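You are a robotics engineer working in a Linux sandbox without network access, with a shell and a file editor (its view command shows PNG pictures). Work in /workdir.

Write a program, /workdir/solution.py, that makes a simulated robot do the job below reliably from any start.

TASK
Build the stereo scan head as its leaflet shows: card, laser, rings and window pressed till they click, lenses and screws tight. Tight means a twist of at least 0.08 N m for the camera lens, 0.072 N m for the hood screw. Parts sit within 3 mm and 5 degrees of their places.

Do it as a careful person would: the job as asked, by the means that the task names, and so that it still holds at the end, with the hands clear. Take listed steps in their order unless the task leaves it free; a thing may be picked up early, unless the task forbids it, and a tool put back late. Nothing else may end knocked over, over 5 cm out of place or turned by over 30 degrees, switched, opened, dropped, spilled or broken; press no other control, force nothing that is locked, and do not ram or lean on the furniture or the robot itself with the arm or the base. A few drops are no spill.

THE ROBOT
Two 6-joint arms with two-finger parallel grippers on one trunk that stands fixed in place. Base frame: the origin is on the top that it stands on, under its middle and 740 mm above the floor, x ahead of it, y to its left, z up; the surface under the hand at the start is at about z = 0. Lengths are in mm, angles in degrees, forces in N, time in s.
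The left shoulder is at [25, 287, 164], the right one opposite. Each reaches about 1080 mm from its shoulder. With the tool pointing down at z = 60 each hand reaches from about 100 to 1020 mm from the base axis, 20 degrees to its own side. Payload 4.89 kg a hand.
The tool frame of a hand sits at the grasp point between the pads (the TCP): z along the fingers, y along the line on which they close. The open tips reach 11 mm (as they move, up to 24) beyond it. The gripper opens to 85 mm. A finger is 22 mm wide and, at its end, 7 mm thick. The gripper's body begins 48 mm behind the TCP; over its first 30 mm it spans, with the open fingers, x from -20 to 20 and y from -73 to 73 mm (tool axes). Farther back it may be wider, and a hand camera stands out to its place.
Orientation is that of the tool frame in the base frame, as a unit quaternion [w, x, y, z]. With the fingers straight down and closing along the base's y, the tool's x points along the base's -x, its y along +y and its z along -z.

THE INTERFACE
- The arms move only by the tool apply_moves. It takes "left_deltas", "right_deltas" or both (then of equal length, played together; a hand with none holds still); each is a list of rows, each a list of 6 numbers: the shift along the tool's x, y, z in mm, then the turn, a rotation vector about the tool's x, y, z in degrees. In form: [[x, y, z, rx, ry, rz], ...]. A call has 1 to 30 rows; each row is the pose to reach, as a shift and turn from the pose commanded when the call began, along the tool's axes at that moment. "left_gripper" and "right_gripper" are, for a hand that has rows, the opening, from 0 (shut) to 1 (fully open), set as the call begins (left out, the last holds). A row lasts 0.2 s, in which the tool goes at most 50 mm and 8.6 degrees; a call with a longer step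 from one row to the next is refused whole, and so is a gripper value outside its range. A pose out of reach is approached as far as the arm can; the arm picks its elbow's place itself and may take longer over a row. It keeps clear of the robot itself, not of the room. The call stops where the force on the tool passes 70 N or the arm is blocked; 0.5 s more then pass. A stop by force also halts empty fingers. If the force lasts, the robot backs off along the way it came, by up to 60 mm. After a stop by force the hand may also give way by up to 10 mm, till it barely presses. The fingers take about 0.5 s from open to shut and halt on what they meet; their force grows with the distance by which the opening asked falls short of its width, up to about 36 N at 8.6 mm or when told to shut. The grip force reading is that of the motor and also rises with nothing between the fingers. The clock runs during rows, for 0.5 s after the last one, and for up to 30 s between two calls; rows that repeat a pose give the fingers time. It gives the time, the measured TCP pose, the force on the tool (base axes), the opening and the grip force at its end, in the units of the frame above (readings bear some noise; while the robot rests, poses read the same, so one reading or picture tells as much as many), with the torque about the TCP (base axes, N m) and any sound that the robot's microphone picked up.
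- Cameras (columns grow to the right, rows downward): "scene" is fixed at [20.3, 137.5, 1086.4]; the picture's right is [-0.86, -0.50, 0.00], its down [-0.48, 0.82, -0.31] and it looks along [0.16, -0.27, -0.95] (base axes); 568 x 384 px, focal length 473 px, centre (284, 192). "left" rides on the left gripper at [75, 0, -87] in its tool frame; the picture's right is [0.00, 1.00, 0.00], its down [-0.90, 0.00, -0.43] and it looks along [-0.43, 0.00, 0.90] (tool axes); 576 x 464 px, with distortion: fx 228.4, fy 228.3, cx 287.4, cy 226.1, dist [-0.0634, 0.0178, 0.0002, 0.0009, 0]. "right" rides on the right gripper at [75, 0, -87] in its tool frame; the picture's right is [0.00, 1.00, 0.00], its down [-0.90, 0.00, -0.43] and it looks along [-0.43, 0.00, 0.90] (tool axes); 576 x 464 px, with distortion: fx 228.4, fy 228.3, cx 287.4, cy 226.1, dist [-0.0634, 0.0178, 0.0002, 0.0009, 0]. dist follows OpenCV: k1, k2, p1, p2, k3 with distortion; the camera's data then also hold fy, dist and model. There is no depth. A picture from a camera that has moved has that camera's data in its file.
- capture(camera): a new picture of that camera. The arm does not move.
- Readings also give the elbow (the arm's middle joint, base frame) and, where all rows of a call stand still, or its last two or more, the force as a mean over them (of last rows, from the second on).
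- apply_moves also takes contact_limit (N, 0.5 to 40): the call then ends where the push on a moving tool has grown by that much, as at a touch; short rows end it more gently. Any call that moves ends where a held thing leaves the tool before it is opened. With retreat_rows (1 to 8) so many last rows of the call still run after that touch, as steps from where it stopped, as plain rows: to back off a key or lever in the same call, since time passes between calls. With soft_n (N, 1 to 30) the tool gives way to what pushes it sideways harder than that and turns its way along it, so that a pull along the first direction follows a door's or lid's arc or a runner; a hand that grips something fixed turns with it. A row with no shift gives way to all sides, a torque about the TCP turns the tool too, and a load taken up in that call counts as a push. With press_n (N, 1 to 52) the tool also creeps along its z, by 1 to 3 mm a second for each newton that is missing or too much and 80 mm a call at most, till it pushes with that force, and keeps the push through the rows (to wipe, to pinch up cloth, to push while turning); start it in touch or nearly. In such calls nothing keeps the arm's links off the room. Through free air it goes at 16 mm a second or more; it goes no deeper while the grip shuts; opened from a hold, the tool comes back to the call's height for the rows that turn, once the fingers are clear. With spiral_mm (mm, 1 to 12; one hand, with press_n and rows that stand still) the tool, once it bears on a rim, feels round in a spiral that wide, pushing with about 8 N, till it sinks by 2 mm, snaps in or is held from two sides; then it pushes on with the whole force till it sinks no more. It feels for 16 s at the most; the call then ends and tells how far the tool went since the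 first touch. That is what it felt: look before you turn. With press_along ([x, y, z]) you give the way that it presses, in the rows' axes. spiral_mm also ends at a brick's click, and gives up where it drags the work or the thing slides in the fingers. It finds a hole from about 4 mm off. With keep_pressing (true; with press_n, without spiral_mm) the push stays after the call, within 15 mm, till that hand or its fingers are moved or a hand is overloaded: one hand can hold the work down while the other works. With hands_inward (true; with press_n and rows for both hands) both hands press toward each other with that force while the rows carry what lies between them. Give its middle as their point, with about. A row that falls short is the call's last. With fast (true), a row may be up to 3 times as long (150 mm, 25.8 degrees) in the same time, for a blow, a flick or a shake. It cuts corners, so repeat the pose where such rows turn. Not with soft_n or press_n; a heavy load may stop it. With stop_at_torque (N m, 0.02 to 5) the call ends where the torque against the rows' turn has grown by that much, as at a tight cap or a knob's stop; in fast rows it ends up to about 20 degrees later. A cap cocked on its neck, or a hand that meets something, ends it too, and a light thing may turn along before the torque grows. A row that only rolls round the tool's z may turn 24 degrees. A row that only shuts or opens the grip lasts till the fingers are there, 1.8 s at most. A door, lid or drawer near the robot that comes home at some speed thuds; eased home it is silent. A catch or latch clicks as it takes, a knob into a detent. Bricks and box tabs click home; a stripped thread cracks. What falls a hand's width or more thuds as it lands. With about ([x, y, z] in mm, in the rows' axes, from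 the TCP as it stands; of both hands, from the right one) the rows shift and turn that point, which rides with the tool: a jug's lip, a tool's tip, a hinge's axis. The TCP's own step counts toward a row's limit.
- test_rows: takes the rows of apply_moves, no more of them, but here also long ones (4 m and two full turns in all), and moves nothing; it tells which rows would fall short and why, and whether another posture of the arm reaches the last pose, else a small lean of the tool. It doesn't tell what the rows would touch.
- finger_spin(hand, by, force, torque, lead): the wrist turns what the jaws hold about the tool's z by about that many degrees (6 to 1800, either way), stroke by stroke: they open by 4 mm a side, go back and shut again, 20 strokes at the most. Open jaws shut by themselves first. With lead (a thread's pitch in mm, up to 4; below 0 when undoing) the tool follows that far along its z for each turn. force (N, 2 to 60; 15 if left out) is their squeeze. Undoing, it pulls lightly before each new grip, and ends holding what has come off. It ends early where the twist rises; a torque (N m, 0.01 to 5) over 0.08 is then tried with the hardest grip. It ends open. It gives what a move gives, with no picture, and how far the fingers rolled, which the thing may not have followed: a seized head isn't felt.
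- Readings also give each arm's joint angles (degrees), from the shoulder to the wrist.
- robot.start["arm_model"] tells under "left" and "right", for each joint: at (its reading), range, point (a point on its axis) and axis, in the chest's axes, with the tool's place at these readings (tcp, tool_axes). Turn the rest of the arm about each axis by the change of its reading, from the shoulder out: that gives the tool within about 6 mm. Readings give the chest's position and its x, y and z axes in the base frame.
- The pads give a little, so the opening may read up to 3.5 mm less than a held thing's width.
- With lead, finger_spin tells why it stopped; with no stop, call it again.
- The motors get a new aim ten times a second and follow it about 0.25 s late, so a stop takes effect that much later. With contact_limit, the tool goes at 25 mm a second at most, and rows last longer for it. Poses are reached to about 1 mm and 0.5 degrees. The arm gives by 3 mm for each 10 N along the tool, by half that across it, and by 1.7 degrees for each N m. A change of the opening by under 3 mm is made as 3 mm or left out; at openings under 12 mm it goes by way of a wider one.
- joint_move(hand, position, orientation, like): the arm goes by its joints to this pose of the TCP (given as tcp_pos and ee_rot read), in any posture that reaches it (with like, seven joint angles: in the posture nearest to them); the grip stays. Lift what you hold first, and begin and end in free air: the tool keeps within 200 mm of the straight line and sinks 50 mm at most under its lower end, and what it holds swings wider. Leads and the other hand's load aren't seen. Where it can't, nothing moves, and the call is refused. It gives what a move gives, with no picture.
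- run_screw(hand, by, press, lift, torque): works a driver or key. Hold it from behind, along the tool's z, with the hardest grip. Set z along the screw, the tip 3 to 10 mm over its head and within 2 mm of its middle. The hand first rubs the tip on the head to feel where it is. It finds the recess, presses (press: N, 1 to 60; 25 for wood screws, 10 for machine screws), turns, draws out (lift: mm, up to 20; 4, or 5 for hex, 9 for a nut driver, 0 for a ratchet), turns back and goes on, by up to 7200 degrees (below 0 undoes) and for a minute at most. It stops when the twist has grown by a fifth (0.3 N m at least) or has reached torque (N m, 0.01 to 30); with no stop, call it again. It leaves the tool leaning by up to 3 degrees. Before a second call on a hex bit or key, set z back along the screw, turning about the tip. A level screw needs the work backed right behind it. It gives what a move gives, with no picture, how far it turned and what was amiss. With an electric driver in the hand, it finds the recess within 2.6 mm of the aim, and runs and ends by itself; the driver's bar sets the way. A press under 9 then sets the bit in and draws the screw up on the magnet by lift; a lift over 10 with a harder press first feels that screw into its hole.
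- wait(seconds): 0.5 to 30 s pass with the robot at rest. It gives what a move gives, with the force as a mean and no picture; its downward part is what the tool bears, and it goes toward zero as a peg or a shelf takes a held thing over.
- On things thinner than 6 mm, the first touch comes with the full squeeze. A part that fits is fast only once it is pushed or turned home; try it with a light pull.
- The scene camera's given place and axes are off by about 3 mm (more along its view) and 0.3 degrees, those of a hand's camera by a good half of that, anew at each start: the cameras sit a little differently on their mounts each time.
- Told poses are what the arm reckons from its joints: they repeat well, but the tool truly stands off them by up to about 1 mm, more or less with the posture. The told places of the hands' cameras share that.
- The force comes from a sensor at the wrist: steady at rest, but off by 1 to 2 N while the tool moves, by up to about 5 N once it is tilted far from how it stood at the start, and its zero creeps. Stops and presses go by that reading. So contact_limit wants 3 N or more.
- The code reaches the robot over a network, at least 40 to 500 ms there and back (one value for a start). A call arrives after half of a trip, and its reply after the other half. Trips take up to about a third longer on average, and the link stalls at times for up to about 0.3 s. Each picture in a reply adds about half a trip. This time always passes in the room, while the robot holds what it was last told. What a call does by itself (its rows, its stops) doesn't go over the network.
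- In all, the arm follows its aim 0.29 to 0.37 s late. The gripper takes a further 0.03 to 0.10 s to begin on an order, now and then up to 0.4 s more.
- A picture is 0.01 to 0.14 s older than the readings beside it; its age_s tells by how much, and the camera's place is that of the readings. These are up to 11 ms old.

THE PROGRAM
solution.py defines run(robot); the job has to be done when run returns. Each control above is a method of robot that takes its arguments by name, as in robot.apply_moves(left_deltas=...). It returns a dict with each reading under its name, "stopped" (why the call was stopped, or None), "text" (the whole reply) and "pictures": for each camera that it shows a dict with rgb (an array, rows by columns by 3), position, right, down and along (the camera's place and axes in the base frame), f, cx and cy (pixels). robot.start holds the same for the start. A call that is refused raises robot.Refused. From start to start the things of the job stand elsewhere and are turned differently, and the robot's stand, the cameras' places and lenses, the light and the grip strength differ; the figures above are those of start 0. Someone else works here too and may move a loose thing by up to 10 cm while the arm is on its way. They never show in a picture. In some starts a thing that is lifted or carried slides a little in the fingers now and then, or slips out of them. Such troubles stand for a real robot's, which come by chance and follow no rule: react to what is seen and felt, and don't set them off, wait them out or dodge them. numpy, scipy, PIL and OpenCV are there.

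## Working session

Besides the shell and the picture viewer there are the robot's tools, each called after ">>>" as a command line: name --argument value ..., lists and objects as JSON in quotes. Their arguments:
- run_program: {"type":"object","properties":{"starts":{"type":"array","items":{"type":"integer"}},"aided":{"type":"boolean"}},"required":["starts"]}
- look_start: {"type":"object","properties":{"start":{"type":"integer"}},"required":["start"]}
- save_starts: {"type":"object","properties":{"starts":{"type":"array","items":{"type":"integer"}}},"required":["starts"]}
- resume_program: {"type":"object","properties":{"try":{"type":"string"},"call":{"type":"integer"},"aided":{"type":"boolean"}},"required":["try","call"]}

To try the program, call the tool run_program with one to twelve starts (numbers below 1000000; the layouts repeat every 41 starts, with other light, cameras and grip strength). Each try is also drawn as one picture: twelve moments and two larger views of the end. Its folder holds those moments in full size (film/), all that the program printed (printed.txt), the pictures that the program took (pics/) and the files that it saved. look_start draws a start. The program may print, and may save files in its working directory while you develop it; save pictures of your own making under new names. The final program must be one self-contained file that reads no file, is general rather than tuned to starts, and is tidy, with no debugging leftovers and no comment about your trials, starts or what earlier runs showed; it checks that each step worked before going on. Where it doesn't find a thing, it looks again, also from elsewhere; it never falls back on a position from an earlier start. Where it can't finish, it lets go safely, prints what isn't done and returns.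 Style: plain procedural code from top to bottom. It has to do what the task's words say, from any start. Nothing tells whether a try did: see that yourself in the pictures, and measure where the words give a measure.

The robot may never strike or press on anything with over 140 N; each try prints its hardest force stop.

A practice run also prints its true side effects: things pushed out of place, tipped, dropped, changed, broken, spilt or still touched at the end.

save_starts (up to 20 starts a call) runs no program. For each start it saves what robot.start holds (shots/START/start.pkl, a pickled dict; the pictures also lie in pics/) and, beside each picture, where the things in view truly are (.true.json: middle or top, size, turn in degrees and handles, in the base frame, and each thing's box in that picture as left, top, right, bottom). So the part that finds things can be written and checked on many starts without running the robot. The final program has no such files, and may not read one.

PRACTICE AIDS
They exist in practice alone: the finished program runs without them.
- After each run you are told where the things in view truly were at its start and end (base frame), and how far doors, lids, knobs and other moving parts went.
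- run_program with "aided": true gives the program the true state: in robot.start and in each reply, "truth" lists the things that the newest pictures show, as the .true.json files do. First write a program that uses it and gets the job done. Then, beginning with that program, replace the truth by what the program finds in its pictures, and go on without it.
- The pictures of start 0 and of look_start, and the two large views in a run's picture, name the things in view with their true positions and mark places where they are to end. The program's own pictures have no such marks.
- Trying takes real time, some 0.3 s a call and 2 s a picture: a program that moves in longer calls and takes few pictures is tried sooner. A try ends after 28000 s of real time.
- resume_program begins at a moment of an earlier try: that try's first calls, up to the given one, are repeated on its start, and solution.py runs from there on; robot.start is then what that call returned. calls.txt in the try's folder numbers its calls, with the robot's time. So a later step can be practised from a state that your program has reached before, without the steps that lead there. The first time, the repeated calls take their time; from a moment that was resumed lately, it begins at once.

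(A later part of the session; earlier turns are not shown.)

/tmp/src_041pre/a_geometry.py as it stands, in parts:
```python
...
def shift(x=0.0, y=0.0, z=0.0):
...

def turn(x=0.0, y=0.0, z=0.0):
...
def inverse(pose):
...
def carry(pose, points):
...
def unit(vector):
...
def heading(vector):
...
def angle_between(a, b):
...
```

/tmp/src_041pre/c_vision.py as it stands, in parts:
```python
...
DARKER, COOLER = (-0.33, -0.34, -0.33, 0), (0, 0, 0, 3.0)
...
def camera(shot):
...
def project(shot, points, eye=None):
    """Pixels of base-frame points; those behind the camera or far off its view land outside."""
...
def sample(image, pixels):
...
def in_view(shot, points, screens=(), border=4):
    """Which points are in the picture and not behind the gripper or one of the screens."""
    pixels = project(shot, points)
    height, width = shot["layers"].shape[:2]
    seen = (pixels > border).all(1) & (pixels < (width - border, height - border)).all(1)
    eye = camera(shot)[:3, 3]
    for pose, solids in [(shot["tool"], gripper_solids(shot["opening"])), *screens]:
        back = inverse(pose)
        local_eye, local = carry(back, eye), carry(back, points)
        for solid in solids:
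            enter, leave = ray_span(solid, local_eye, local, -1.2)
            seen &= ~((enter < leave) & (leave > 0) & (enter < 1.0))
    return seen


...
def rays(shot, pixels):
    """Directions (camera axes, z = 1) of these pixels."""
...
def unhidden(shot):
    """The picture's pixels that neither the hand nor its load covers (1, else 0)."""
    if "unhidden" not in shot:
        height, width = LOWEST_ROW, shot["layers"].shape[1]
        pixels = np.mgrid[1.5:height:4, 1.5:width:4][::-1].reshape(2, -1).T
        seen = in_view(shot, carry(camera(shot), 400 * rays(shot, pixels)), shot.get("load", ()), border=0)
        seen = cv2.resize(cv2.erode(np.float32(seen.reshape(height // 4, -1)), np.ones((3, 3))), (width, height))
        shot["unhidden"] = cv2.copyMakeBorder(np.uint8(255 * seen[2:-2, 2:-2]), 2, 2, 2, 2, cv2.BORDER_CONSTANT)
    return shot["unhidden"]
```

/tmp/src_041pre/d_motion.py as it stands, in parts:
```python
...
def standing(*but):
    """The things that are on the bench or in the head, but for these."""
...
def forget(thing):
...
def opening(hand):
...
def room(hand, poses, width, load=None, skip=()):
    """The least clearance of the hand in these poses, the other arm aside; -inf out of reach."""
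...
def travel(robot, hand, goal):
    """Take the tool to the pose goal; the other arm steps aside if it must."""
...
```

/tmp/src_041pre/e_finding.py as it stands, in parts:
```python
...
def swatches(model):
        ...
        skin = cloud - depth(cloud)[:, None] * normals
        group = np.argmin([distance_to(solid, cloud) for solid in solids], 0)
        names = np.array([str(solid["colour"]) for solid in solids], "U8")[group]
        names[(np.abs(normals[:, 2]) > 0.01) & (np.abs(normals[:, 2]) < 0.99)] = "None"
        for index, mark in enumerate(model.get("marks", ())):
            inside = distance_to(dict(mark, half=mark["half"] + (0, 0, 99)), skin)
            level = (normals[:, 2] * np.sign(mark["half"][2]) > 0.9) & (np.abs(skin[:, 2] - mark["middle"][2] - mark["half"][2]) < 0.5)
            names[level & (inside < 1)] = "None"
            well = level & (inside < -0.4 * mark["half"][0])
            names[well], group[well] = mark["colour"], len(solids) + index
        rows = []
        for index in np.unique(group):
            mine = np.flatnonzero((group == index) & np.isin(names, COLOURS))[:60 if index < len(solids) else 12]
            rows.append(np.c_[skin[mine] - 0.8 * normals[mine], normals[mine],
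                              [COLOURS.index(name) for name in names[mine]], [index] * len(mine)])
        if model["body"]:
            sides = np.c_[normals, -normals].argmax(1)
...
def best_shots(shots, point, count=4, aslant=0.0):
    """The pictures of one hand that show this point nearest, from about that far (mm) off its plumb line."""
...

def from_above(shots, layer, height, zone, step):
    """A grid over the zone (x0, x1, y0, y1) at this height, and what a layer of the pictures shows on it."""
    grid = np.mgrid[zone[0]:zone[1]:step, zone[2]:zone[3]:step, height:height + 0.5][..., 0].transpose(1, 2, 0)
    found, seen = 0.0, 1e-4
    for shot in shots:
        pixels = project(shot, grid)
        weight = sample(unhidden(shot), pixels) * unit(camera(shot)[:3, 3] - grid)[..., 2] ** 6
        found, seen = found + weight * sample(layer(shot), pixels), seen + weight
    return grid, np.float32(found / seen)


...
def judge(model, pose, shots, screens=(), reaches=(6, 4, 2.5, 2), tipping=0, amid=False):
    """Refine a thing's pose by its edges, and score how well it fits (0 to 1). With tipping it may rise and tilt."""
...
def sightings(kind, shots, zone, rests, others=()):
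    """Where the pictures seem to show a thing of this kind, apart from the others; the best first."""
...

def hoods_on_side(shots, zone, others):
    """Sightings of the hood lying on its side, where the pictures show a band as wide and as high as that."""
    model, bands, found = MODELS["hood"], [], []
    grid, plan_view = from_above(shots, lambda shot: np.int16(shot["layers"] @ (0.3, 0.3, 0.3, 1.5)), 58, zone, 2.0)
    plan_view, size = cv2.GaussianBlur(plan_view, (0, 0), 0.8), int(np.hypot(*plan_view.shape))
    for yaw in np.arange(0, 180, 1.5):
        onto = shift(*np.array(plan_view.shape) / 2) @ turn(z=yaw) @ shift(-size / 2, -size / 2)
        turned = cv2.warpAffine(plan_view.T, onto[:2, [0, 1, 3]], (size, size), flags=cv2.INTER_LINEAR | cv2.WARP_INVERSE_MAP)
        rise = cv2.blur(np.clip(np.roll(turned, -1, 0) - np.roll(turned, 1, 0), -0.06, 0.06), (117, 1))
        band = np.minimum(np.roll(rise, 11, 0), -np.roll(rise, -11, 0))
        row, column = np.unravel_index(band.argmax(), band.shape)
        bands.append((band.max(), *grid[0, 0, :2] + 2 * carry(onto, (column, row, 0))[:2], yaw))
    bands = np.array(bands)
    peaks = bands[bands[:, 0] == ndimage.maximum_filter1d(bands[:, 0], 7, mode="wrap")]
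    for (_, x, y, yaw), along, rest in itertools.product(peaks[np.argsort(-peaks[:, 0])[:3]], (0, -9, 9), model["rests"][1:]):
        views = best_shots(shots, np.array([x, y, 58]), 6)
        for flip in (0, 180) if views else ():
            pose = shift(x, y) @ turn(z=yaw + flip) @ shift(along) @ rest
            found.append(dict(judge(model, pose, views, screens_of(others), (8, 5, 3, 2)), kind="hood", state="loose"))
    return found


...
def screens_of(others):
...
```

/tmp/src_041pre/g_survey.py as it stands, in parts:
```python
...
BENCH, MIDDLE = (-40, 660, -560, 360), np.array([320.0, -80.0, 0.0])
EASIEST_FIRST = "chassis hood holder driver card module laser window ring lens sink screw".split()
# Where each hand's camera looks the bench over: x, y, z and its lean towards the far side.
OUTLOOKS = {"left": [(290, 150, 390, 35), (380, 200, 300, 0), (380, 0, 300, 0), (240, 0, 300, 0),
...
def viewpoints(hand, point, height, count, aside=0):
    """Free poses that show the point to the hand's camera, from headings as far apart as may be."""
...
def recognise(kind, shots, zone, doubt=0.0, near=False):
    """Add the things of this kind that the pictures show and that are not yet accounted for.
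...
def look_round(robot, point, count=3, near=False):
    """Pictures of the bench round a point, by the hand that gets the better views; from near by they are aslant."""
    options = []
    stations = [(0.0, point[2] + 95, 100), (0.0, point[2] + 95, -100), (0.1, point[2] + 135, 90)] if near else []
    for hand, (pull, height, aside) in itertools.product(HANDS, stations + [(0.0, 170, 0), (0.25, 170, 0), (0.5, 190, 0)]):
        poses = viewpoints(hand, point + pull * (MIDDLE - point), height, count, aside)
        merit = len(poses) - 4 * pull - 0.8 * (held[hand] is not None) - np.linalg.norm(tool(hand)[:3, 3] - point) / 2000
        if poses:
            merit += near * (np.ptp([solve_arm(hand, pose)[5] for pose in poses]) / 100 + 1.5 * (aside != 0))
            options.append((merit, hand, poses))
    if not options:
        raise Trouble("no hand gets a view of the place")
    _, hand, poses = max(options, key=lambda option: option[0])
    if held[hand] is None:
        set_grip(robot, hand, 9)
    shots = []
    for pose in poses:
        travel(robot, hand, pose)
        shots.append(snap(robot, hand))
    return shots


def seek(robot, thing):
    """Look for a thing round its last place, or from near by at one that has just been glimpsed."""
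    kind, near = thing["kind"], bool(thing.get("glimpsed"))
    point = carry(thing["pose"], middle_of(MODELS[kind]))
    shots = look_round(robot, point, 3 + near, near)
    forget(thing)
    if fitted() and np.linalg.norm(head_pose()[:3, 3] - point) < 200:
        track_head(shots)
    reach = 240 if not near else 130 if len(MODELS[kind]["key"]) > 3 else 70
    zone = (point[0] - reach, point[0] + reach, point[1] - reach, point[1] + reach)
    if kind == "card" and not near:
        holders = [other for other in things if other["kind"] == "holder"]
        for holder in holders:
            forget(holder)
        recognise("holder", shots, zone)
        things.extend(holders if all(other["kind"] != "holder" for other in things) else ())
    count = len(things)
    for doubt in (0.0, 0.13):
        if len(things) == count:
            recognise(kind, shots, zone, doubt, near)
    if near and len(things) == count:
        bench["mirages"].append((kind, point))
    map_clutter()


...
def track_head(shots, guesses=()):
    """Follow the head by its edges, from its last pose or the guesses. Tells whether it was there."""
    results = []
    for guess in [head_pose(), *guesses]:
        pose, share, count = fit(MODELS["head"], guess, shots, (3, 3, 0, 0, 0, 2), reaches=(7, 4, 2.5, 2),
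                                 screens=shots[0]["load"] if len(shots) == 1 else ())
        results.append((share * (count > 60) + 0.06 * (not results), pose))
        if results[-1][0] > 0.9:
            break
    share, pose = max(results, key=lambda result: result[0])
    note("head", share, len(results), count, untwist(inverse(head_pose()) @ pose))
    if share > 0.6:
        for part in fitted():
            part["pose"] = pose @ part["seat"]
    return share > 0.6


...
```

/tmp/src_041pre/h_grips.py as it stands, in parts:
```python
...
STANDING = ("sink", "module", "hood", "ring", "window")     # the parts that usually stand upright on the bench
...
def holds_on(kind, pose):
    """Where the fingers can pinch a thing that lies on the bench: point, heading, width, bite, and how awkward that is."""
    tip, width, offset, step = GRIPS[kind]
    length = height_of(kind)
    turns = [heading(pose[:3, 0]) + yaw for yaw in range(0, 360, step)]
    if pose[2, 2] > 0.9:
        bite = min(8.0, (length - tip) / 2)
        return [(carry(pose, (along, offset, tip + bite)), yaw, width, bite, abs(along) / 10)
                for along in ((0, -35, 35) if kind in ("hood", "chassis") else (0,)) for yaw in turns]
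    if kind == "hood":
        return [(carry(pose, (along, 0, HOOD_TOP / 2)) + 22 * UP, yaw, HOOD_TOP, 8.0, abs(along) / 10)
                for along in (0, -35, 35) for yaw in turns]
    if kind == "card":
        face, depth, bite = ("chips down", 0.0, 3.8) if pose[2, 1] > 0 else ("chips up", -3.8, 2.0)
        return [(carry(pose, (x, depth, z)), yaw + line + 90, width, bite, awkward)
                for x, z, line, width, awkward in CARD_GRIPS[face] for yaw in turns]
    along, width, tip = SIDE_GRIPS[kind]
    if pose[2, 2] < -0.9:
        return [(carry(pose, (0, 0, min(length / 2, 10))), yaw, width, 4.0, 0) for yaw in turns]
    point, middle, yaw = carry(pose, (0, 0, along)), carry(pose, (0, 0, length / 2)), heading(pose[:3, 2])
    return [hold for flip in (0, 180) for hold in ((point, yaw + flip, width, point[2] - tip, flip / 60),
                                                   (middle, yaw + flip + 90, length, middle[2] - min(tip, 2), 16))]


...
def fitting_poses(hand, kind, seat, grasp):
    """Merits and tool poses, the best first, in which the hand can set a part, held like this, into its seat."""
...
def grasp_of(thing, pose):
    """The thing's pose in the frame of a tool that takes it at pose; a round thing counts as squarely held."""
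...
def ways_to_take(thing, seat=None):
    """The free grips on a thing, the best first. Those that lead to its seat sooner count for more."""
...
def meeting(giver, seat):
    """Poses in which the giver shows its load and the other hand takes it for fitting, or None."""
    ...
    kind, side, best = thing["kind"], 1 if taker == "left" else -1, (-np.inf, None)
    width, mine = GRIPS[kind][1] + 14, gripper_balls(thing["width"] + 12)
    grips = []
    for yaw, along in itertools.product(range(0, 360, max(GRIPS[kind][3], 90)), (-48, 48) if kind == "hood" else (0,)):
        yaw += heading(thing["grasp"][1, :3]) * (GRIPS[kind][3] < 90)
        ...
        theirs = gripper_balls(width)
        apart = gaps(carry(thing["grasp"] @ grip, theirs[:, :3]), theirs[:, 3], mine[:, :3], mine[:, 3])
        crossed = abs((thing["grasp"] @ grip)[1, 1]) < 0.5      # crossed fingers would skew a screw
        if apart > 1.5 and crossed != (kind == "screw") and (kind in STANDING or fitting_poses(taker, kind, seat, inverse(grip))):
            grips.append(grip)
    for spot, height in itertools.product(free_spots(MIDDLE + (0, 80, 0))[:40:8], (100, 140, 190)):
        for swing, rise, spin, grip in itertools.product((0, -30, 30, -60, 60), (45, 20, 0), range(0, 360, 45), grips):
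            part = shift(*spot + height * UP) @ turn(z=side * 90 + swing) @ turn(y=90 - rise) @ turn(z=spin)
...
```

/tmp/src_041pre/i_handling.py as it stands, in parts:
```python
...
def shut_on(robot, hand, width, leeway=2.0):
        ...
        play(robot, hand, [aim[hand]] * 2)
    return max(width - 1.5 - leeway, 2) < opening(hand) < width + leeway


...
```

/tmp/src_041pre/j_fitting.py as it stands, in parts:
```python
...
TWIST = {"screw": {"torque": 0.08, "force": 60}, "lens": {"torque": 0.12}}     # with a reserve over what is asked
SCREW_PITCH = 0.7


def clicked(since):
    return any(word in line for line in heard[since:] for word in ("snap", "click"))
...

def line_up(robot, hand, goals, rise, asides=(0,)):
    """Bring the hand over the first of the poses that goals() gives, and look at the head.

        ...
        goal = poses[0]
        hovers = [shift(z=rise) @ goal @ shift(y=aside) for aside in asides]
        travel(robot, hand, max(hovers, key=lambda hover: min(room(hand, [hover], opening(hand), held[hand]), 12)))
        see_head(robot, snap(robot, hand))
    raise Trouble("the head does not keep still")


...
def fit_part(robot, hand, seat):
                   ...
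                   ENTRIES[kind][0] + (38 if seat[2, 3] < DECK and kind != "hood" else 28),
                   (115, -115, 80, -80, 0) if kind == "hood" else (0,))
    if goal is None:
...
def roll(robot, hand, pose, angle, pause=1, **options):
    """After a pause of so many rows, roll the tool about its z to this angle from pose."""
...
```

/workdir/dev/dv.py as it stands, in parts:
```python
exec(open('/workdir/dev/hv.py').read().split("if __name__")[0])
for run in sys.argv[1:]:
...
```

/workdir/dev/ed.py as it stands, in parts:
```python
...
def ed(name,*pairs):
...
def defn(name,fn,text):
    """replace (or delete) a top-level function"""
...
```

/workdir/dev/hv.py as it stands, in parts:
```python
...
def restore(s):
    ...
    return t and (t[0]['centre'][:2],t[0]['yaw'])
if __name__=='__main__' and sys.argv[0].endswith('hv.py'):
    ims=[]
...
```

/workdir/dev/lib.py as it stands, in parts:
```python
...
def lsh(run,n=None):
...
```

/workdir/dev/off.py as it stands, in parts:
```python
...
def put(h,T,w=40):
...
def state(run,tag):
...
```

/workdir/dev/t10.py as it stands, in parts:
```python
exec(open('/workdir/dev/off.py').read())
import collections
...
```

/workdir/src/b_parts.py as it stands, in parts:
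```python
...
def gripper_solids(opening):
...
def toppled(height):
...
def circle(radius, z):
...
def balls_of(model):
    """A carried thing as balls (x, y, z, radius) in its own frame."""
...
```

```bash
cd /workdir; python3 - <<'E'
exec(open('dev/ed.py').read())
ed('e_finding.py','''well = level & (inside < -0.4 * mark["half"][0])''','''well = level & (inside < -0.4 * mark["half"][:2].min())''')
defn('e_finding.py','from_above','''
def from_above(shots, layer, height, zone, step, others):
    """A grid over the zone (x0, x1, y0, y1) at this height, and what a layer of the pictures shows on it beside the others."""
    grid = np.mgrid[zone[0]:zone[1]:step, zone[2]:zone[3]:step, height:height + 0.5][..., 0].transpose(1, 2, 0)
    found, seen = 0.0, 1e-4
    for shot in shots:
        pixels = project(shot, grid)
        weight = sample(unhidden(shot), pixels) * unit(camera(shot)[:3, 3] - grid)[..., 2] ** 6
        found, seen = found + weight * sample(layer(shot), pixels), seen + weight
    plan_view = np.float32(found / seen)
    plain = float(np.median(plan_view))
    for other in others:
        balls = balls_of(MODELS[other["kind"]])
        for (x, y, _), size in zip(carry(other["pose"], balls[:, :3]) - grid[0, 0], balls[:, 3]):
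            cv2.circle(plan_view, (round(y / step), round(x / step)), round((size + 2) / step), plain, -1)
    return grid, plan_view
''')
ed('e_finding.py','''height, zone, step)
    for other in others:
        balls = balls_of(MODELS[other["kind"]])
        for (x, y, _), size in zip(carry(other["pose"], balls[:, :3]) - grid[0, 0], balls[:, 3]):
            cv2.circle(plan_view, (round(y / step), round(x / step)), round((size + 2) / step), 0, -1)
    inner''','''height, zone, step, others)
    inner''')
defn('e_finding.py','hoods_on_side','''
def bands(shots, tint, height, width, zone, others):
    """The clearest bands of that tint and width and of the hood's length, at this height: x, y and heading."""
    grid, plan_view = from_above(shots, lambda shot: np.int16(shot["layers"] @ tint), height, zone, 2.0, others)
    plan_view, size, found = cv2.GaussianBlur(plan_view, (0, 0), 0.8), int(np.hypot(*plan_view.shape)), []
    for yaw in np.arange(0, 180, 1.5):
        onto = shift(*np.array(plan_view.shape) / 2) @ turn(z=yaw) @ shift(-size / 2, -size / 2)
        turned = cv2.warpAffine(plan_view.T, onto[:2, [0, 1, 3]], (size, size), flags=cv2.INTER_LINEAR | cv2.WARP_INVERSE_MAP)
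        rise = cv2.blur(np.clip(np.roll(turned, -1, 0) - np.roll(turned, 1, 0), -0.06, 0.06), (117, 1))
        band = np.minimum(np.roll(rise, width // 4, 0), -np.roll(rise, -(width // 4), 0))
        row, column = np.unravel_index(band.argmax(), band.shape)
        found.append((band.max(), *grid[0, 0, :2] + 2 * carry(onto, (column, row, 0))[:2], yaw))
    found = np.array(found)
    peaks = found[found[:, 0] == ndimage.maximum_filter1d(found[:, 0], 7, mode="wrap")]
    return peaks[np.argsort(-peaks[:, 0])[:3], 1:]


def fallen_hoods(shots, zone, others):
    """Sightings of the hood on its side, which shows as a light band, or on its roof, which shows as a shaded one."""
    model, found = MODELS["hood"], []
    for tint, height, width, rests in (((0.3, 0.3, 0.3, 1.5), 58, 44, model["rests"][1:3]), (DARKER, 49, 52, model["rests"][3:])):
        for (x, y, yaw), along, rest in itertools.product(bands(shots, tint, height, width, zone, others), (0, -9, 9), rests):
            views = best_shots(shots, np.array([x, y, height]), 6)
            for flip in (0, 180) if views else ():
                pose = shift(x, y) @ turn(z=yaw + flip) @ shift(along) @ rest
                found.append(dict(judge(model, pose, views, screens_of(others), (8, 5, 3, 2)), kind="hood", state="loose"))
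    return found
''')
ed('g_survey.py','hoods_on_side','fallen_hoods',
'''reaches=(7, 4, 2.5, 2),
                                 screens=shots[0]["load"] if len(shots) == 1 else ())''','''reaches=(7, 4, 2.5, 2))''',
'''        poses = viewpoints(hand, point + pull * (MIDDLE - point), height, count, aside)
''','''        blinkered = held[hand] is not None and held[hand]["kind"] == "hood"      # it sees only what lies to its sides
        poses = viewpoints(hand, point + pull * (MIDDLE - point), height, count, 130 if blinkered else aside)
''',
'''    if kind == "card" and not near:
        holders = [other for other in things if other["kind"] == "holder"]
        for holder in holders:
            forget(holder)
        recognise("holder", shots, zone)
        things.extend(holders if all(other["kind"] != "holder" for other in things) else ())
''','''    if kind in CHECKED_FIRST and not near:
        known = [other for other in things if other["kind"] == CHECKED_FIRST[kind]]
        for other in known:
            forget(other)
        recognise(CHECKED_FIRST[kind], shots, zone)
        things.extend(known if all(other["kind"] != CHECKED_FIRST[kind] for other in things) else ())
''',
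'''# Where each hand's camera''','''CHECKED_FIRST = {"card": "holder", "screw": "driver"}   # the card may be in the holder; the driver's shaft looks like a screw
# Where each hand's camera''')
ed('c_vision.py','''not behind the gripper or one of the screens."""''','''not behind the gripper, its load or one of the screens."""''',
'''gripper_solids(shot["opening"])), *screens]:''','''gripper_solids(shot["opening"])), *shot.get("load", ()), *screens]:''',
'''rays(shot, pixels)), shot.get("load", ()), border=0)''','''rays(shot, pixels)), border=0)''')
ed('i_handling.py','''max(width - 1.5 - leeway, 2) < opening''','''max(0.95 * width - leeway, 2) < opening''')
ed('h_grips.py','''    if kind == "hood":
        return [(carry(pose, (along, 0, HOOD_TOP / 2)) + 22 * UP, yaw, HOOD_TOP, 8.0, abs(along) / 10)
                for along in (0, -35, 35) for yaw in turns]
''','''    if kind == "hood":
        rise, width = (9, width) if pose[2, 2] < -0.9 else (22, HOOD_TOP)
        return [(carry(pose, (along, 0, HOOD_TOP / 2)) + rise * UP, yaw, width, 8.0, abs(along) / 10)
                for along in (0, -35, 35) for yaw in turns]
''')
ed('j_fitting.py','''def line_up(robot, hand, goals, rise, asides=(0,)):''','''def line_up(robot, hand, goals, rise, asides=((0, 0),)):''',
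'''goal @ shift(y=aside) for aside in asides]''','''goal @ shift(*aside) for aside in asides]''',
'''        travel(robot, hand, max(hovers, key=lambda hover: min(room(hand, [hover], opening(hand), held[hand]), 12)))
''','''        travel(robot, hand, max(hovers, key=lambda hover: min(room(hand, [hover], opening(hand), held[hand]), 12)))
''',
'''(115, -115, 80, -80, 0) if kind == "hood" else (0,))''','''PAST_HOOD if kind == "hood" else ((0, 0),))''',
'''SCREW_PITCH = 0.7
''','''SCREW_PITCH = 0.7
# Where (x, y in the tool's axes) a hand that holds the hood may stand to see the head past it; the best first.
PAST_HOOD = [(along, aside) for along in (0, -50, 50, -100, 100, -150) for aside in (115, -115, 80, -80)] + [(0, 0)]
''')
E
cat > /tmp/t.py <<'E'
exec(open('/workdir/dev/hv.py').read().split("if __name__")[0])
def note(*a): pass
def test(run,S,near=False):
    restore(S[-1]); things[:]=[t for t in things if t['kind']!='hood']
    T=[u for s in S for u in s['truth'] if 'hood' in u['name'] and 'screw' not in u['name']][-1]
    c=T['centre']; zone=BENCH if len(S)>6 else (c[0]-240,c[0]+240,c[1]-240,c[1]+240); t=time.time()
    F=sorted(fallen_hoods(S,zone,standing())+sightings('hood',S,zone,MODELS['hood']['rests'],standing()),key=lambda f:-f['score'])
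    print(run,len(S),T['centre'],T['yaw'],T['tilt'],round(time.time()-t,1))
    for f in F[:5]: print('   ',round(f['score'],2),round(f['alike'],2),round(f['share'],2),carry(f['pose'],(0,0,24.6)).round(),round(heading(f['pose'][:3,0])),f['pose'][2,:3].round(1))
for run,ns in (('040_start8',(128,130,132)),('040_start14',(115,117,119)),('040_start8',range(140,190)),('040_start14',range(126,165))):
    test(run,[s for s in lsh(run,ns) if s['tool'][2,2]<-0.95])
for st in (12,18,3,11,15,17,19):
    L=open(f'/workdir/runs/040_start{st}/log.txt').read(); L=L[L.index('INJECT hood'):]
    ns=[int(x) for x in re.findall(r'#(\d+) snap \w+ by look_round',L)[:3]]
    test(st,lsh(f'040_start{st}',ns))
E
python3 /tmp/t.py
```

```text
040_start8 3 [178.0, -80.0, 25.0] -111.0 180 11.8
    0.8 0.8 0.8 [178. -80.  25.] 69 [ 0.  0. -1.]
    0.79 0.8 0.79 [178. -80.  25.] 69 [ 0.  0. -1.]
    0.77 0.74 0.8 [178. -80.  25.] -111 [ 0.  0. -1.]
    0.76 0.74 0.79 [178. -80.  25.] -111 [ 0.  0. -1.]
    0.76 0.84 0.68 [173. -94.  25.] 69 [ 0.  0. -1.]
040_start14 3 [311.0, -101.0, 25.0] 57.0 180 10.8
    0.84 0.9 0.78 [ 310. -101.   25.] 57 [ 0.  0. -1.]
    0.84 0.9 0.78 [ 310. -101.   25.] 57 [ 0.  0. -1.]
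    0.84 0.9 0.78 [ 310. -101.   25.] 57 [ 0.  0. -1.]
    0.82 0.87 0.78 [ 310. -101.   25.] -123 [ 0.  0. -1.]
    0.82 0.86 0.78 [ 310. -101.   25.] -123 [ 0.  0. -1.]
040_start8 22 [178.0, -80.0, 25.0] -111.0 180 11.2
    0.75 0.88 0.64 [178. -80.  25.] -111 [ 0.  0. -1.]
    0.75 0.88 0.63 [178. -80.  25.] -111 [ 0.  0. -1.]
    0.7 0.78 0.64 [178. -80.  25.] 69 [ 0.  0. -1.]
    0.7 0.78 0.63 [178. -80.  25.] 69 [ 0.  0. -1.]
    0.62 0.82 0.46 [174. -92.  25.] 69 [ 0.  0. -1.]
040_start14 16 [311.0, -101.0, 25.0] 57.0 180 10.4
    0.88 0.96 0.8 [ 310. -101.   25.] 57 [ 0.  0. -1.]
    0.87 0.96 0.8 [ 310. -101.   25.] 57 [ 0.  0. -1.]
    0.83 0.85 0.8 [ 310. -101.   25.] -123 [ 0.  0. -1.]
    0.82 0.85 0.8 [ 310. -101.   25.] -123 [ 0.  0. -1.]
    0.8 0.93 0.68 [ 303. -110.   25.] 57 [ 0.  0. -1.]
12 3 [335.0, -54.0, 25.0] -94.0 0 9.5
    0.96 0.99 0.93 [335. -53.  25.] -94 [0. 0. 1.]
    0.53 0.95 0.29 [333. -55.  25.] 87 [ 0.  0. -1.]
    0.46 0.81 0.26 [430. -51.  25.] -89 [ 0.  0. -1.]
    0.46 0.32 0.65 [335. -53.  25.] 86 [0. 0. 1.]
    0.46 0.8 0.26 [430. -51.  25.] 91 [ 0.  0. -1.]
18 3 [405.0, -72.0, 25.0] -95.0 0 11.0
    0.94 1.0 0.88 [404. -72.  25.] -96 [0. 0. 1.]
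    0.43 0.93 0.2 [564. -65.  25.] -104 [ 0.  0. -1.]
    0.43 0.91 0.2 [565. -58.  25.] -104 [ 0.  0. -1.]
    0.43 0.3 0.61 [404. -72.  25.] 84 [0. 0. 1.]
    0.42 0.78 0.23 [290. 151.  29.] 0 [ 0. -1.  0.]
3 3 [362.0, -25.0, 25.0] -89.0 0 10.1
    0.9 0.99 0.81 [362. -25.  25.] -89 [0. 0. 1.]
    0.41 0.89 0.19 [528.  20.  25.] 74 [ 0.  0. -1.]
    0.4 0.84 0.19 [531.  30.  25.] -106 [ 0.  0. -1.]
    0.4 0.9 0.18 [550. -72.  29.] 91 [0. 1. 0.]
    0.4 0.89 0.18 [527.  13.  25.] 74 [ 0.  0. -1.]
11 3 [398.0, -75.0, 25.0] -94.0 0 9.1
    0.98 1.0 0.95 [399. -76.  25.] -94 [0. 0. 1.]
    0.53 0.41 0.69 [399. -76.  25.] 86 [0. 0. 1.]
    0.43 0.87 0.22 [ 611. -124.   29.] -89 [ 0. -1.  0.]
    0.42 0.98 0.18 [ 610. -115.   29.] -90 [ 0. -1.  0.]
    0.42 0.92 0.19 [ 223. -180.   25.] -56 [ 0.  0. -1.]
15 3 [467.0, 88.0, 29.0] 92.0 90 9.7
    0.64 0.96 0.42 [473.  88.  29.] 92 [0. 1. 0.]
    0.64 0.96 0.42 [473.  88.  29.] -88 [ 0. -1.  0.]
    0.63 0.97 0.41 [473.  90.  29.] -88 [ 0. -1.  0.]
    0.63 0.96 0.41 [473.  90.  29.] 92 [0. 1. 0.]
    0.62 0.63 0.6 [467.  84.  29.] 92 [ 0. -1.  0.]
17 3 [406.0, -156.0, 25.0] -90.0 0 10.0
    0.96 0.99 0.93 [ 406. -156.   25.] -90 [0. 0. 1.]
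    0.41 0.99 0.17 [ 352. -135.   25.] 90 [ 0.  0. -1.]
    0.4 0.99 0.16 [ 352. -155.   25.] 90 [ 0.  0. -1.]
    0.39 0.99 0.16 [ 352. -145.   25.] 90 [ 0.  0. -1.]
    0.38 0.89 0.16 [ 576. -165.   25.] 71 [ 0.  0. -1.]
19 3 [388.0, -117.0, 25.0] -95.0 0 12.1
    0.94 1.0 0.89 [ 389. -117.   25.] -95 [0. 0. 1.]
    0.47 0.35 0.63 [ 389. -117.   25.] 85 [0. 0. 1.]
    0.45 0.92 0.22 [ 567. -118.   25.] 75 [ 0.  0. -1.]
    0.43 0.86 0.22 [ 567. -118.   25.] -105 [ 0.  0. -1.]
    0.43 0.93 0.2 [ 566. -125.   25.] -105 [ 0.  0. -1.]
```

```bash
cd /workdir; cat > /tmp/t.py <<'E'
exec(open('/workdir/dev/off.py').read())
for run,c,yaw in (('040_start8',(178,-80),-111),('040_start14',(311,-101),57)):
    state(run,1)
    for h in HANDS: held[h]=None; put(h,PARKS[0])
    things[:]=[t for t in things if t['kind']!='hood']
    th=dict(kind='hood',state='loose',pose=shift(*c)@turn(z=yaw)@toppled(BOSS_TOP)); things.append(th); seat=shift(z=LEDGE)
    W=ways_to_take(th,seat); print(run,len(W),[(w['hand'],round(w['merit']),w['ready'],round(angle_between(w['pose'][:3,2],-UP)),w['pose'][:3,3].round()) for w in W[:4]])
    if W:
        w=W[0]; th.update(state='held',grasp=grasp_of(th,w['pose']),width=58); held[w['hand']]=th; put(w['hand'],w['pose']@shift(z=-50),58)
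        t=time.time(); m=meeting(w['hand'],seat); print(m and (m[0][:3,3].round(),m[0][:3,2].round(1),(m[0]@th['grasp']@m[1])[:3,2].round(1)),time.time()-t)
E
python3 /tmp/t.py; sed -i 's/^PLAN=.*/PLAN=[[(3,0),(5,2),(6,1)],[(1,2),(3,2),(5,2),(6,2)]]/; s/now\[.clock.\]+480/now["clock"]+700/' dev/x6.py; cp dev/x6.py solution.py; tail -3 dev/x6.py
```

```text
040_start8 50 [('right', 33, np.True_, 40, array([180., -75.,  51.])), ('left', 33, np.True_, 40, array([176., -85.,  51.])), ('left', 32, np.True_, 40, array([176., -85.,  51.])), ('left', 32, np.True_, 40, array([180., -75.,  51.]))]
None 0.002706766128540039
040_start14 54 [('right', 33, np.True_, 40, array([314., -96.,  51.])), ('left', 33, np.True_, 40, array([314., -96.,  51.])), ('left', 33, np.True_, 40, array([314., -96.,  51.])), ('left', 33, np.True_, 40, array([ 308., -106.,   51.]))]
None 0.002524852752685547
    clear_hands(robot)
SALT=1; END=1150
PLAN=[[(3,0),(5,2),(6,1)],[(1,2),(3,2),(5,2),(6,2)]]
```

```bash
cd /workdir; python3 - <<'E'
exec(open('dev/ed.py').read())
ed('h_grips.py','''        crossed = abs((thing["grasp"] @ grip)[1, 1]) < 0.5      # crossed fingers would skew a screw
        if apart > 1.5 and crossed != (kind == "screw") and (kind in STANDING or fitting_poses(taker, kind, seat, inverse(grip))):
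            grips.append(grip)
''','''        crossed = abs((thing["grasp"] @ grip)[1, 1]) < 0.5      # crossed fingers would skew a screw
        if apart > 1.5 and (kind == "hood" or crossed != (kind == "screw")):
            if kind in STANDING or fitting_poses(taker, kind, seat, inverse(grip)):
                grips.append(grip)
''')
E
python3 /tmp/t.py
```

```text
040_start8 50 [('right', 33, np.True_, 40, array([180., -75.,  51.])), ('left', 33, np.True_, 40, array([176., -85.,  51.])), ('left', 32, np.True_, 40, array([176., -85.,  51.])), ('left', 32, np.True_, 40, array([180., -75.,  51.]))]
(array([338.,  77., 145.]), array([ 0.5,  0.8, -0.3]), array([-0.5, -0.8, -0.3])) 0.6287100315093994
040_start14 54 [('right', 33, np.True_, 40, array([314., -96.,  51.])), ('left', 33, np.True_, 40, array([314., -96.,  51.])), ('left', 33, np.True_, 40, array([314., -96.,  51.])), ('left', 33, np.True_, 40, array([ 308., -106.,   51.]))]
(array([362., -43., 145.]), array([-0.5,  0.8, -0.3]), array([ 0.5, -0.8, -0.3])) 0.8386063575744629
```

>>> run_program --starts '[8,14,16,18,15,2,4,10]' --aided true

```text
start 8: the program ran to its end; ended at 765 s after 333 calls; force stops 0; side effects: none; picture: runs/041_start8/film.png
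truly, at the start (base frame, mm): scan head chassis middle [320.0, -96.0, 23.0], turned -91.0 degrees; copper heat sink middle [88.0, -236.0, 17.0], turned 144.0 degrees; camera module middle [248.0, 71.0, 18.0], turned -16.0 degrees; camera module middle [191.0, -19.0, 18.0], turned 64.0 degrees; scan head hood middle [405.0, -100.0, 25.0], turned -87.0 degrees; circuit card middle [435.0, -304.0, 22.0], turned -89.0 degrees; laser module middle [500.0, -240.0, 10.0], turned 157.0 degrees; camera lens middle [279.0, -256.0, 13.0], turned 112.0 degrees; camera lens middle [116.0, -101.0, 13.0], turned -50.0 degrees; hood screw middle [526.0, -360.0, 3.0], turned -134.0 degrees; lamp ring middle [535.0, 195.0, 6.0], turned -47.0 degrees; hood screw middle [511.0, -300.0, 3.0], turned -179.0 degrees; lamp ring middle [128.0, 69.0, 6.0], turned 146.0 degrees; laser window middle [246.0, -193.0, 8.0], turned -149.0 degrees; scan head leaflet middle [642.0, -100.0, 133.0], turned -90.0 degrees; cross screwdriver middle [496.0, -64.0, 15.0], turned -82.0 degrees
truly, at the end (base frame, mm): scan head chassis middle [319.0, -96.0, 23.0], turned -91.0 degrees; copper heat sink middle [88.0, -236.0, 17.0], turned 144.0 degrees; camera module middle [318.0, -164.0, 24.0], turned -1.0 degrees; camera module middle [191.0, -19.0, 18.0], turned 64.0 degrees; scan head hood middle [319.0, -96.0, 31.0], turned -91.0 degrees; circuit card middle [435.0, -304.0, 22.0], turned -89.0 degrees; laser module middle [500.0, -240.0, 10.0], turned 157.0 degrees; camera lens middle [279.0, -256.0, 13.0], turned 112.0 degrees; camera lens middle [116.0, -101.0, 13.0], turned -50.0 degrees; hood screw middle [447.0, 67.0, 3.0], turned -15.0 degrees; lamp ring middle [535.0, 195.0, 6.0],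 turned -47.0 degrees; hood screw middle [317.0, -200.0, 45.0], turned 117.0 degrees; lamp ring middle [128.0, 69.0, 6.0], turned 146.0 degrees; laser window middle [246.0, -193.0, 8.0], turned -149.0 degrees; set-up leaflet middle [642.0, 470.0, 133.0], turned -90.0 degrees
the hood slipped out of the left hand; trying again
the screw slipped out of the left hand; trying again
the screw slipped out of the right hand; trying again
the screw slipped out of the left hand; trying again

start 14: the program ran to its end; ended at 656 s after 304 calls; force stops 0; side effects: none; picture: runs/041_start14/film.png
truly, at the start (base frame, mm): scan head chassis middle [423.0, -443.0, 23.0], turned -2.0 degrees; copper heat sink middle [177.0, -175.0, 17.0], turned -166.0 degrees; camera module middle [274.0, 101.0, 18.0], turned -103.0 degrees; camera module middle [295.0, -85.0, 18.0], turned -153.0 degrees; scan head hood middle [383.0, -94.0, 25.0], turned 86.0 degrees; circuit card middle [386.0, -321.0, 22.0], turned -95.0 degrees; laser module middle [314.0, 28.0, 10.0], turned 78.0 degrees; camera lens middle [89.0, 93.0, 13.0], turned -31.0 degrees; camera lens middle [83.0, -44.0, 13.0], turned -18.0 degrees; hood screw middle [489.0, -291.0, 3.0], turned -143.0 degrees; lamp ring middle [160.0, -40.0, 6.0], turned -146.0 degrees; lamp ring middle [475.0, 194.0, 6.0], turned -37.0 degrees; laser window middle [225.0, -116.0, 8.0], turned -179.0 degrees; cross screwdriver middle [468.0, -46.0, 15.0], turned -81.0 degrees; scan head leaflet middle [635.0, -133.0, 133.0], turned -88.0 degrees; roller middle [383.0, -615.0, 27.0], turned 0.0 degrees
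truly, at the end (base frame, mm): scan head chassis middle [421.0, -443.0, 23.0], turned -2.0 degrees; copper heat sink middle [177.0, -175.0, 17.0], turned -166.0 degrees; camera module middle [274.0, 101.0, 18.0], turned -103.0 degrees; camera module middle [489.0, -445.0, 24.0], turned 178.0 degrees; scan head hood middle [281.0, -85.0, 31.0], turned 78.0 degrees; circuit card middle [386.0, -321.0, 22.0], turned -95.0 degrees; laser module middle [296.0, 31.0, 10.0], turned 168.0 degrees; camera lens middle [89.0, 93.0, 13.0], turned -31.0 degrees; camera lens middle [83.0, -44.0, 13.0], turned -18.0 degrees; hood screw middle [525.0, -446.0, 45.0], turned -29.0 degrees; lamp ring middle [160.0, -40.0, 6.0], turned -146.0 degrees; lamp ring middle [475.0, 194.0, 6.0], turned -37.0 degrees; laser window middle [225.0, -116.0, 8.0], turned -179.0 degrees; set-up leaflet middle [642.0, 470.0, 133.0], turned -90.0 degrees
the hood slipped out of the right hand; trying again
the screw slipped out of the left hand; trying again

start 16: the program ran to its end; ended at 712 s after 260 calls; force stops 0; side effects: none; picture: runs/041_start16/film.png
truly, at the start (base frame, mm): scan head chassis middle [102.0, -151.0, 23.0], turned -173.0 degrees; copper heat sink middle [468.0, -340.0, 17.0], turned -53.0 degrees; camera module middle [156.0, -27.0, 18.0], turned -75.0 degrees; camera module middle [407.0, 243.0, 18.0], turned -7.0 degrees; scan head hood middle [314.0, -65.0, 25.0], turned 87.0 degrees; circuit card middle [385.0, -278.0, 22.0], turned -73.0 degrees; laser module middle [253.0, -280.0, 10.0], turned 172.0 degrees; camera lens middle [116.0, 227.0, 13.0], turned -44.0 degrees; camera lens middle [214.0, 88.0, 13.0], turned -57.0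 degrees; hood screw middle [383.0, -81.0, 3.0], turned 45.0 degrees; lamp ring middle [276.0, 174.0, 6.0], turned 179.0 degrees; lamp ring middle [358.0, 154.0, 6.0], turned -73.0 degrees; scan head leaflet middle [588.0, -20.0, 133.0], turned -88.0 degrees; cross screwdriver middle [441.0, -56.0, 15.0], turned -83.0 degrees; target tower middle [335.0, 272.0, 52.0], turned -90.0 degrees; target tower middle [335.0, 328.0, 52.0], turned -90.0 degrees
truly, at the end (base frame, mm): scan head chassis middle [102.0, -152.0, 23.0], turned -173.0 degrees; copper heat sink middle [468.0, -340.0, 17.0], turned -53.0 degrees; camera module middle [35.0, -160.0, 24.0], turned -173.0 degrees; camera module middle [407.0, 243.0, 18.0], turned -7.0 degrees; scan head hood middle [102.0, -152.0, 31.0], turned -173.0 degrees; circuit card middle [385.0, -278.0, 22.0], turned -73.0 degrees; laser module middle [253.0, -280.0, 10.0], turned 172.0 degrees; camera lens middle [116.0, 227.0, 13.0], turned -44.0 degrees; camera lens middle [214.0, 88.0, 13.0], turned -57.0 degrees; hood screw middle [-1.0, -164.0, 45.0], turned 40.0 degrees; lamp ring middle [276.0, 174.0, 6.0], turned 179.0 degrees; hood screw middle [410.0, -362.0, 3.0], turned -169.0 degrees; lamp ring middle [358.0, 154.0, 6.0], turned -73.0 degrees; laser window middle [214.0, -336.0, 8.0], turned 41.0 degrees; set-up leaflet middle [591.0, 520.0, 133.0], turned -90.0 degrees; target tower middle [335.0, 328.0, 52.0], turned -90.0 degrees
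the hood slipped out of the right hand; trying again
the hood slipped out of the right hand; trying again
the screw slipped out of the left hand; trying again

start 18: the program ran to its end; ended at 471 s after 210 calls; force stops 0; side effects: none; picture: runs/041_start18/film.png
truly, at the start (base frame, mm): scan head chassis middle [308.0, -100.0, 23.0], turned -90.0 degrees; copper heat sink middle [164.0, -119.0, 17.0], turned 43.0 degrees; camera module middle [154.0, -8.0, 18.0], turned -171.0 degrees; camera module middle [392.0, 161.0, 18.0], turned 60.0 degrees; scan head hood middle [394.0, -73.0, 25.0], turned -95.0 degrees; circuit card middle [489.0, -332.0, 22.0], turned -80.0 degrees; camera lens middle [468.0, 209.0, 13.0], turned 147.0 degrees; camera lens middle [241.0, -76.0, 13.0], turned -151.0 degrees; hood screw middle [320.0, -292.0, 3.0], turned 19.0 degrees; lamp ring middle [317.0, 134.0, 6.0], turned 168.0 degrees; lamp ring middle [157.0, 101.0, 6.0], turned -54.0 degrees; laser window middle [92.0, -105.0, 8.0], turned 114.0 degrees; scan head leaflet middle [644.0, -62.0, 133.0], turned -89.0 degrees; card and screw holder middle [467.0, -336.0, 8.0], turned -80.0 degrees; cross screwdriver middle [505.0, -104.0, 15.0], turned -86.0 degrees; roller middle [383.0, -615.0, 27.0], turned 0.0 degrees
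truly, at the end (base frame, mm): scan head chassis middle [308.0, -99.0, 23.0], turned -90.0 degrees; copper heat sink middle [164.0, -119.0, 17.0], turned 43.0 degrees; camera module middle [309.0, -167.0, 24.0], turned -90.0 degrees; camera module middle [392.0, 161.0, 18.0], turned 60.0 degrees; scan head hood middle [308.0, -100.0, 31.0], turned -90.0 degrees; circuit card middle [489.0, -332.0, 22.0], turned -80.0 degrees; laser module middle [148.0, -294.0, 10.0], turned -176.0 degrees; camera lens middle [468.0, 209.0, 13.0], turned 147.0 degrees; camera lens middle [241.0, -76.0, 13.0], turned -151.0 degrees; hood screw middle [379.0, -107.0, 3.0], turned 165.0 degrees; lamp ring middle [317.0, 134.0, 6.0], turned 168.0 degrees; hood screw middle [309.0, -203.0, 45.0], turned 94.0 degrees; lamp ring middle [157.0, 101.0, 6.0], turned -54.0 degrees; laser window middle [92.0, -105.0, 8.0], turned 114.0 degrees; set-up leaflet middle [642.0, 470.0, 133.0], turned -90.0 degrees
the hood slipped out of the left hand; trying again
the screw slipped out of the right hand; trying again

start 15: the program ran to its end; ended at 1248 s after 559 calls; force stops 0; side effects: none; picture: runs/041_start15/film.png
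truly, at the start (base frame, mm): scan head chassis middle [263.0, -43.0, 23.0], turned -89.0 degrees; copper heat sink middle [193.0, -151.0, 17.0], turned -46.0 degrees; camera module middle [188.0, -86.0, 18.0], turned -29.0 degrees; camera module middle [143.0, 199.0, 18.0], turned -140.0 degrees; scan head hood middle [358.0, 5.0, 25.0], turned 94.0 degrees; circuit card middle [387.0, -250.0, 22.0], turned -99.0 degrees; laser module middle [125.0, -290.0, 10.0], turned 29.0 degrees; camera lens middle [145.0, 85.0, 13.0], turned 80.0 degrees; camera lens middle [112.0, -38.0, 13.0], turned -20.0 degrees; lamp ring middle [464.0, 241.0, 6.0], turned 39.0 degrees; hood screw middle [273.0, -235.0, 3.0], turned -94.0 degrees; lamp ring middle [328.0, 203.0, 6.0], turned -159.0 degrees; laser window middle [500.0, -320.0, 8.0], turned 153.0 degrees; scan head leaflet middle [591.0, -42.0, 133.0], turned -89.0 degrees; card and screw holder middle [365.0, -246.0, 8.0], turned -99.0 degrees; cross screwdriver middle [443.0, -57.0, 15.0], turned -85.0 degrees
truly, at the end (base frame, mm): scan head chassis middle [264.0, -43.0, 23.0], turned -89.0 degrees; camera module middle [-3.0, -87.0, 18.0], turned -145.0 degrees; camera module middle [265.0, -112.0, 24.0], turned -179.0 degrees; scan head hood middle [237.0, -31.0, 33.0], turned 146.0 degrees; circuit card middle [387.0, -250.0, 22.0], turned -99.0 degrees; camera lens middle [145.0, 85.0, 13.0], turned 80.0 degrees; camera lens middle [116.0, -29.0, 13.0], turned 61.0 degrees; lamp ring middle [464.0, 241.0, 6.0], turned 39.0 degrees; hood screw middle [257.0, -50.0, 24.0], turned -132.0 degrees; lamp ring middle [328.0, 203.0, 6.0], turned -159.0 degrees; laser window middle [500.0, -320.0, 8.0], turned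 153.0 degrees; set-up leaflet middle [592.0, 520.0, 133.0], turned -90.0 degrees; target tower middle [335.0, 328.0, 52.0], turned -90.0 degrees
the left hand missed the sink; trying again
the sink slipped out of the left hand; trying again
the module slipped out of the left hand; trying again
the hood slipped out of the right hand; trying again
the screw slipped out of the right hand; trying again
the screw slipped out of the right hand; trying again

start 2: the program ran to its end; ended at 371 s after 175 calls; force stops 0; side effects: none; picture: runs/041_start2/film.png
truly, at the start (base frame, mm): scan head chassis middle [274.0, -80.0, 23.0], turned -86.0 degrees; copper heat sink middle [189.0, -51.0, 17.0], turned 49.0 degrees; camera module middle [259.0, 144.0, 18.0], turned -13.0 degrees; camera module middle [204.0, 95.0, 18.0], turned -24.0 degrees; scan head hood middle [354.0, -79.0, 25.0], turned -90.0 degrees; circuit card middle [370.0, -302.0, 22.0], turned -61.0 degrees; laser module middle [222.0, -471.0, 10.0], turned -45.0 degrees; camera lens middle [459.0, 220.0, 13.0], turned 56.0 degrees; camera lens middle [166.0, -136.0, 13.0], turned -151.0 degrees; lamp ring middle [102.0, 196.0, 6.0], turned 74.0 degrees; lamp ring middle [355.0, 100.0, 6.0], turned -58.0 degrees; laser window middle [221.0, -252.0, 8.0], turned -77.0 degrees; scan head leaflet middle [596.0, -133.0, 133.0], turned -89.0 degrees; cross screwdriver middle [454.0, -78.0, 15.0], turned -88.0 degrees; turntable leaflet middle [517.0, -815.0, 133.0], turned -90.0 degrees; target tower middle [335.0, 222.0, 52.0], turned -90.0 degrees
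truly, at the end (base frame, mm): scan head chassis middle [273.0, -80.0, 23.0], turned -86.0 degrees; copper heat sink middle [189.0, -51.0, 17.0], turned 49.0 degrees; camera module middle [259.0, 144.0, 18.0], turned -13.0 degrees; camera module middle [277.0, -148.0, 24.0], turned -176.0 degrees; scan head hood middle [273.0, -80.0, 31.0], turned -86.0 degrees; circuit card middle [370.0, -302.0, 22.0], turned -61.0 degrees; laser module middle [222.0, -471.0, 10.0], turned -45.0 degrees; camera lens middle [459.0, 220.0, 13.0], turned 56.0 degrees; camera lens middle [166.0, -136.0, 13.0], turned -151.0 degrees; lamp ring middle [102.0, 196.0, 6.0], turned 74.0 degrees; hood screw middle [279.0, -184.0, 45.0], turned 70.0 degrees; lamp ring middle [355.0, 100.0, 6.0], turned -58.0 degrees; laser window middle [221.0, -252.0, 8.0], turned -77.0 degrees; set-up leaflet middle [592.0, 470.0, 133.0], turned -90.0 degrees
the hood slipped out of the right hand; trying again

start 4: the program ran to its end; ended at 897 s after 398 calls; force stops 0; side effects: none; picture: runs/041_start4/film.png
truly, at the start (base frame, mm): scan head chassis middle [264.0, -53.0, 23.0], turned -90.0 degrees; copper heat sink middle [287.0, -419.0, 17.0], turned -25.0 degrees; camera module middle [167.0, 218.0, 18.0], turned 79.0 degrees; camera module middle [124.0, 126.0, 18.0], turned -16.0 degrees; scan head hood middle [347.0, -53.0, 25.0], turned -95.0 degrees; circuit card middle [380.0, -310.0, 22.0], turned -99.0 degrees; laser module middle [217.0, -251.0, 10.0], turned -117.0 degrees; camera lens middle [435.0, 132.0, 13.0], turned -32.0 degrees; camera lens middle [186.0, 18.0, 13.0], turned -100.0 degrees; lamp ring middle [289.0, 137.0, 6.0], turned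 -122.0 degrees; lamp ring middle [430.0, 272.0, 6.0], turned -165.0 degrees; laser window middle [112.0, -18.0, 8.0], turned 125.0 degrees; scan head leaflet middle [574.0, -53.0, 133.0], turned -91.0 degrees; card and screw holder middle [358.0, -307.0, 8.0], turned -99.0 degrees; cross screwdriver middle [427.0, -93.0, 15.0], turned -88.0 degrees; set-up leaflet middle [592.0, 520.0, 133.0], turned -90.0 degrees
truly, at the end (base frame, mm): scan head chassis middle [265.0, -53.0, 23.0], turned -89.0 degrees; copper heat sink middle [287.0, -419.0, 17.0], turned -25.0 degrees; camera module middle [266.0, -121.0, 24.0], turned -90.0 degrees; camera module middle [124.0, 126.0, 18.0], turned -16.0 degrees; scan head hood middle [265.0, -53.0, 31.0], turned -89.0 degrees; circuit card middle [380.0, -310.0, 22.0], turned -99.0 degrees; laser module middle [217.0, -251.0, 10.0], turned -117.0 degrees; camera lens middle [435.0, 132.0, 13.0], turned -32.0 degrees; camera lens middle [186.0, 18.0, 13.0], turned -100.0 degrees; hood screw middle [389.0, 6.0, 3.0], turned -36.0 degrees; lamp ring middle [289.0, 137.0, 6.0], turned -122.0 degrees; hood screw middle [266.0, -157.0, 45.0], turned 172.0 degrees; lamp ring middle [430.0, 272.0, 6.0], turned -165.0 degrees; laser window middle [112.0, -18.0, 8.0], turned 125.0 degrees; set-up leaflet middle [592.0, 520.0, 133.0], turned -90.0 degrees; target tower middle [335.0, 328.0, 52.0], turned -90.0 degrees
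the hood slipped out of the right hand; trying again
the screw slipped out of the left hand; trying again
the screw slipped out of the right hand; trying again
the screw slipped out of the left hand; trying again
the left hand missed the screw; trying again
the screw slipped out of the left hand; trying again

start 10: the program ran to its end; ended at 547 s after 246 calls; force stops 0; side effects: none; picture: runs/041_start10/film.png
truly, at the start (base frame, mm): scan head chassis middle [308.0, -124.0, 23.0], turned -85.0 degrees; copper heat sink middle [239.0, -242.0, 17.0], turned -82.0 degrees; camera module middle [171.0, 5.0, 18.0], turned -126.0 degrees; camera module middle [326.0, 147.0, 18.0], turned 134.0 degrees; scan head hood middle [404.0, -123.0, 25.0], turned -88.0 degrees; circuit card middle [420.0, -337.0, 22.0], turned -80.0 degrees; laser module middle [302.0, -302.0, 10.0], turned 72.0 degrees; camera lens middle [187.0, -118.0, 13.0], turned 19.0 degrees; camera lens middle [484.0, 89.0, 13.0], turned -163.0 degrees; hood screw middle [218.0, -422.0, 3.0], turned 47.0 degrees; lamp ring middle [225.0, 90.0, 6.0], turned -23.0 degrees; hood screw middle [242.0, -203.0, 3.0], turned -69.0 degrees; lamp ring middle [363.0, 55.0, 6.0], turned 31.0 degrees; laser window middle [536.0, -341.0, 8.0], turned 14.0 degrees; scan head leaflet middle [638.0, -42.0, 133.0], turned -90.0 degrees; card and screw holder middle [398.0, -341.0, 8.0], turned -80.0 degrees
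truly, at the end (base frame, mm): scan head chassis middle [307.0, -124.0, 23.0], turned -85.0 degrees; copper heat sink middle [239.0, -242.0, 17.0], turned -82.0 degrees; camera module middle [313.0, -192.0, 24.0], turned -85.0 degrees; camera module middle [326.0, 147.0, 18.0], turned 134.0 degrees; scan head hood middle [307.0, -124.0, 31.0], turned -85.0 degrees; circuit card middle [420.0, -337.0, 22.0], turned -80.0 degrees; laser module middle [302.0, -302.0, 10.0], turned 72.0 degrees; camera lens middle [187.0, -118.0, 13.0], turned 19.0 degrees; camera lens middle [484.0, 89.0, 13.0], turned -163.0 degrees; hood screw middle [316.0, -228.0, 45.0], turned -73.0 degrees; lamp ring middle [225.0, 90.0, 6.0], turned -23.0 degrees; hood screw middle [242.0, -203.0, 3.0], turned -69.0 degrees; lamp ring middle [363.0, 55.0, 6.0], turned 31.0 degrees; laser window middle [536.0, -341.0, 8.0], turned 14.0 degrees; set-up leaflet middle [642.0, 470.0, 133.0], turned -90.0 degrees
the hood slipped out of the left hand; trying again
the screw slipped out of the right hand; trying again
the screw slipped out of the left hand; trying again
```

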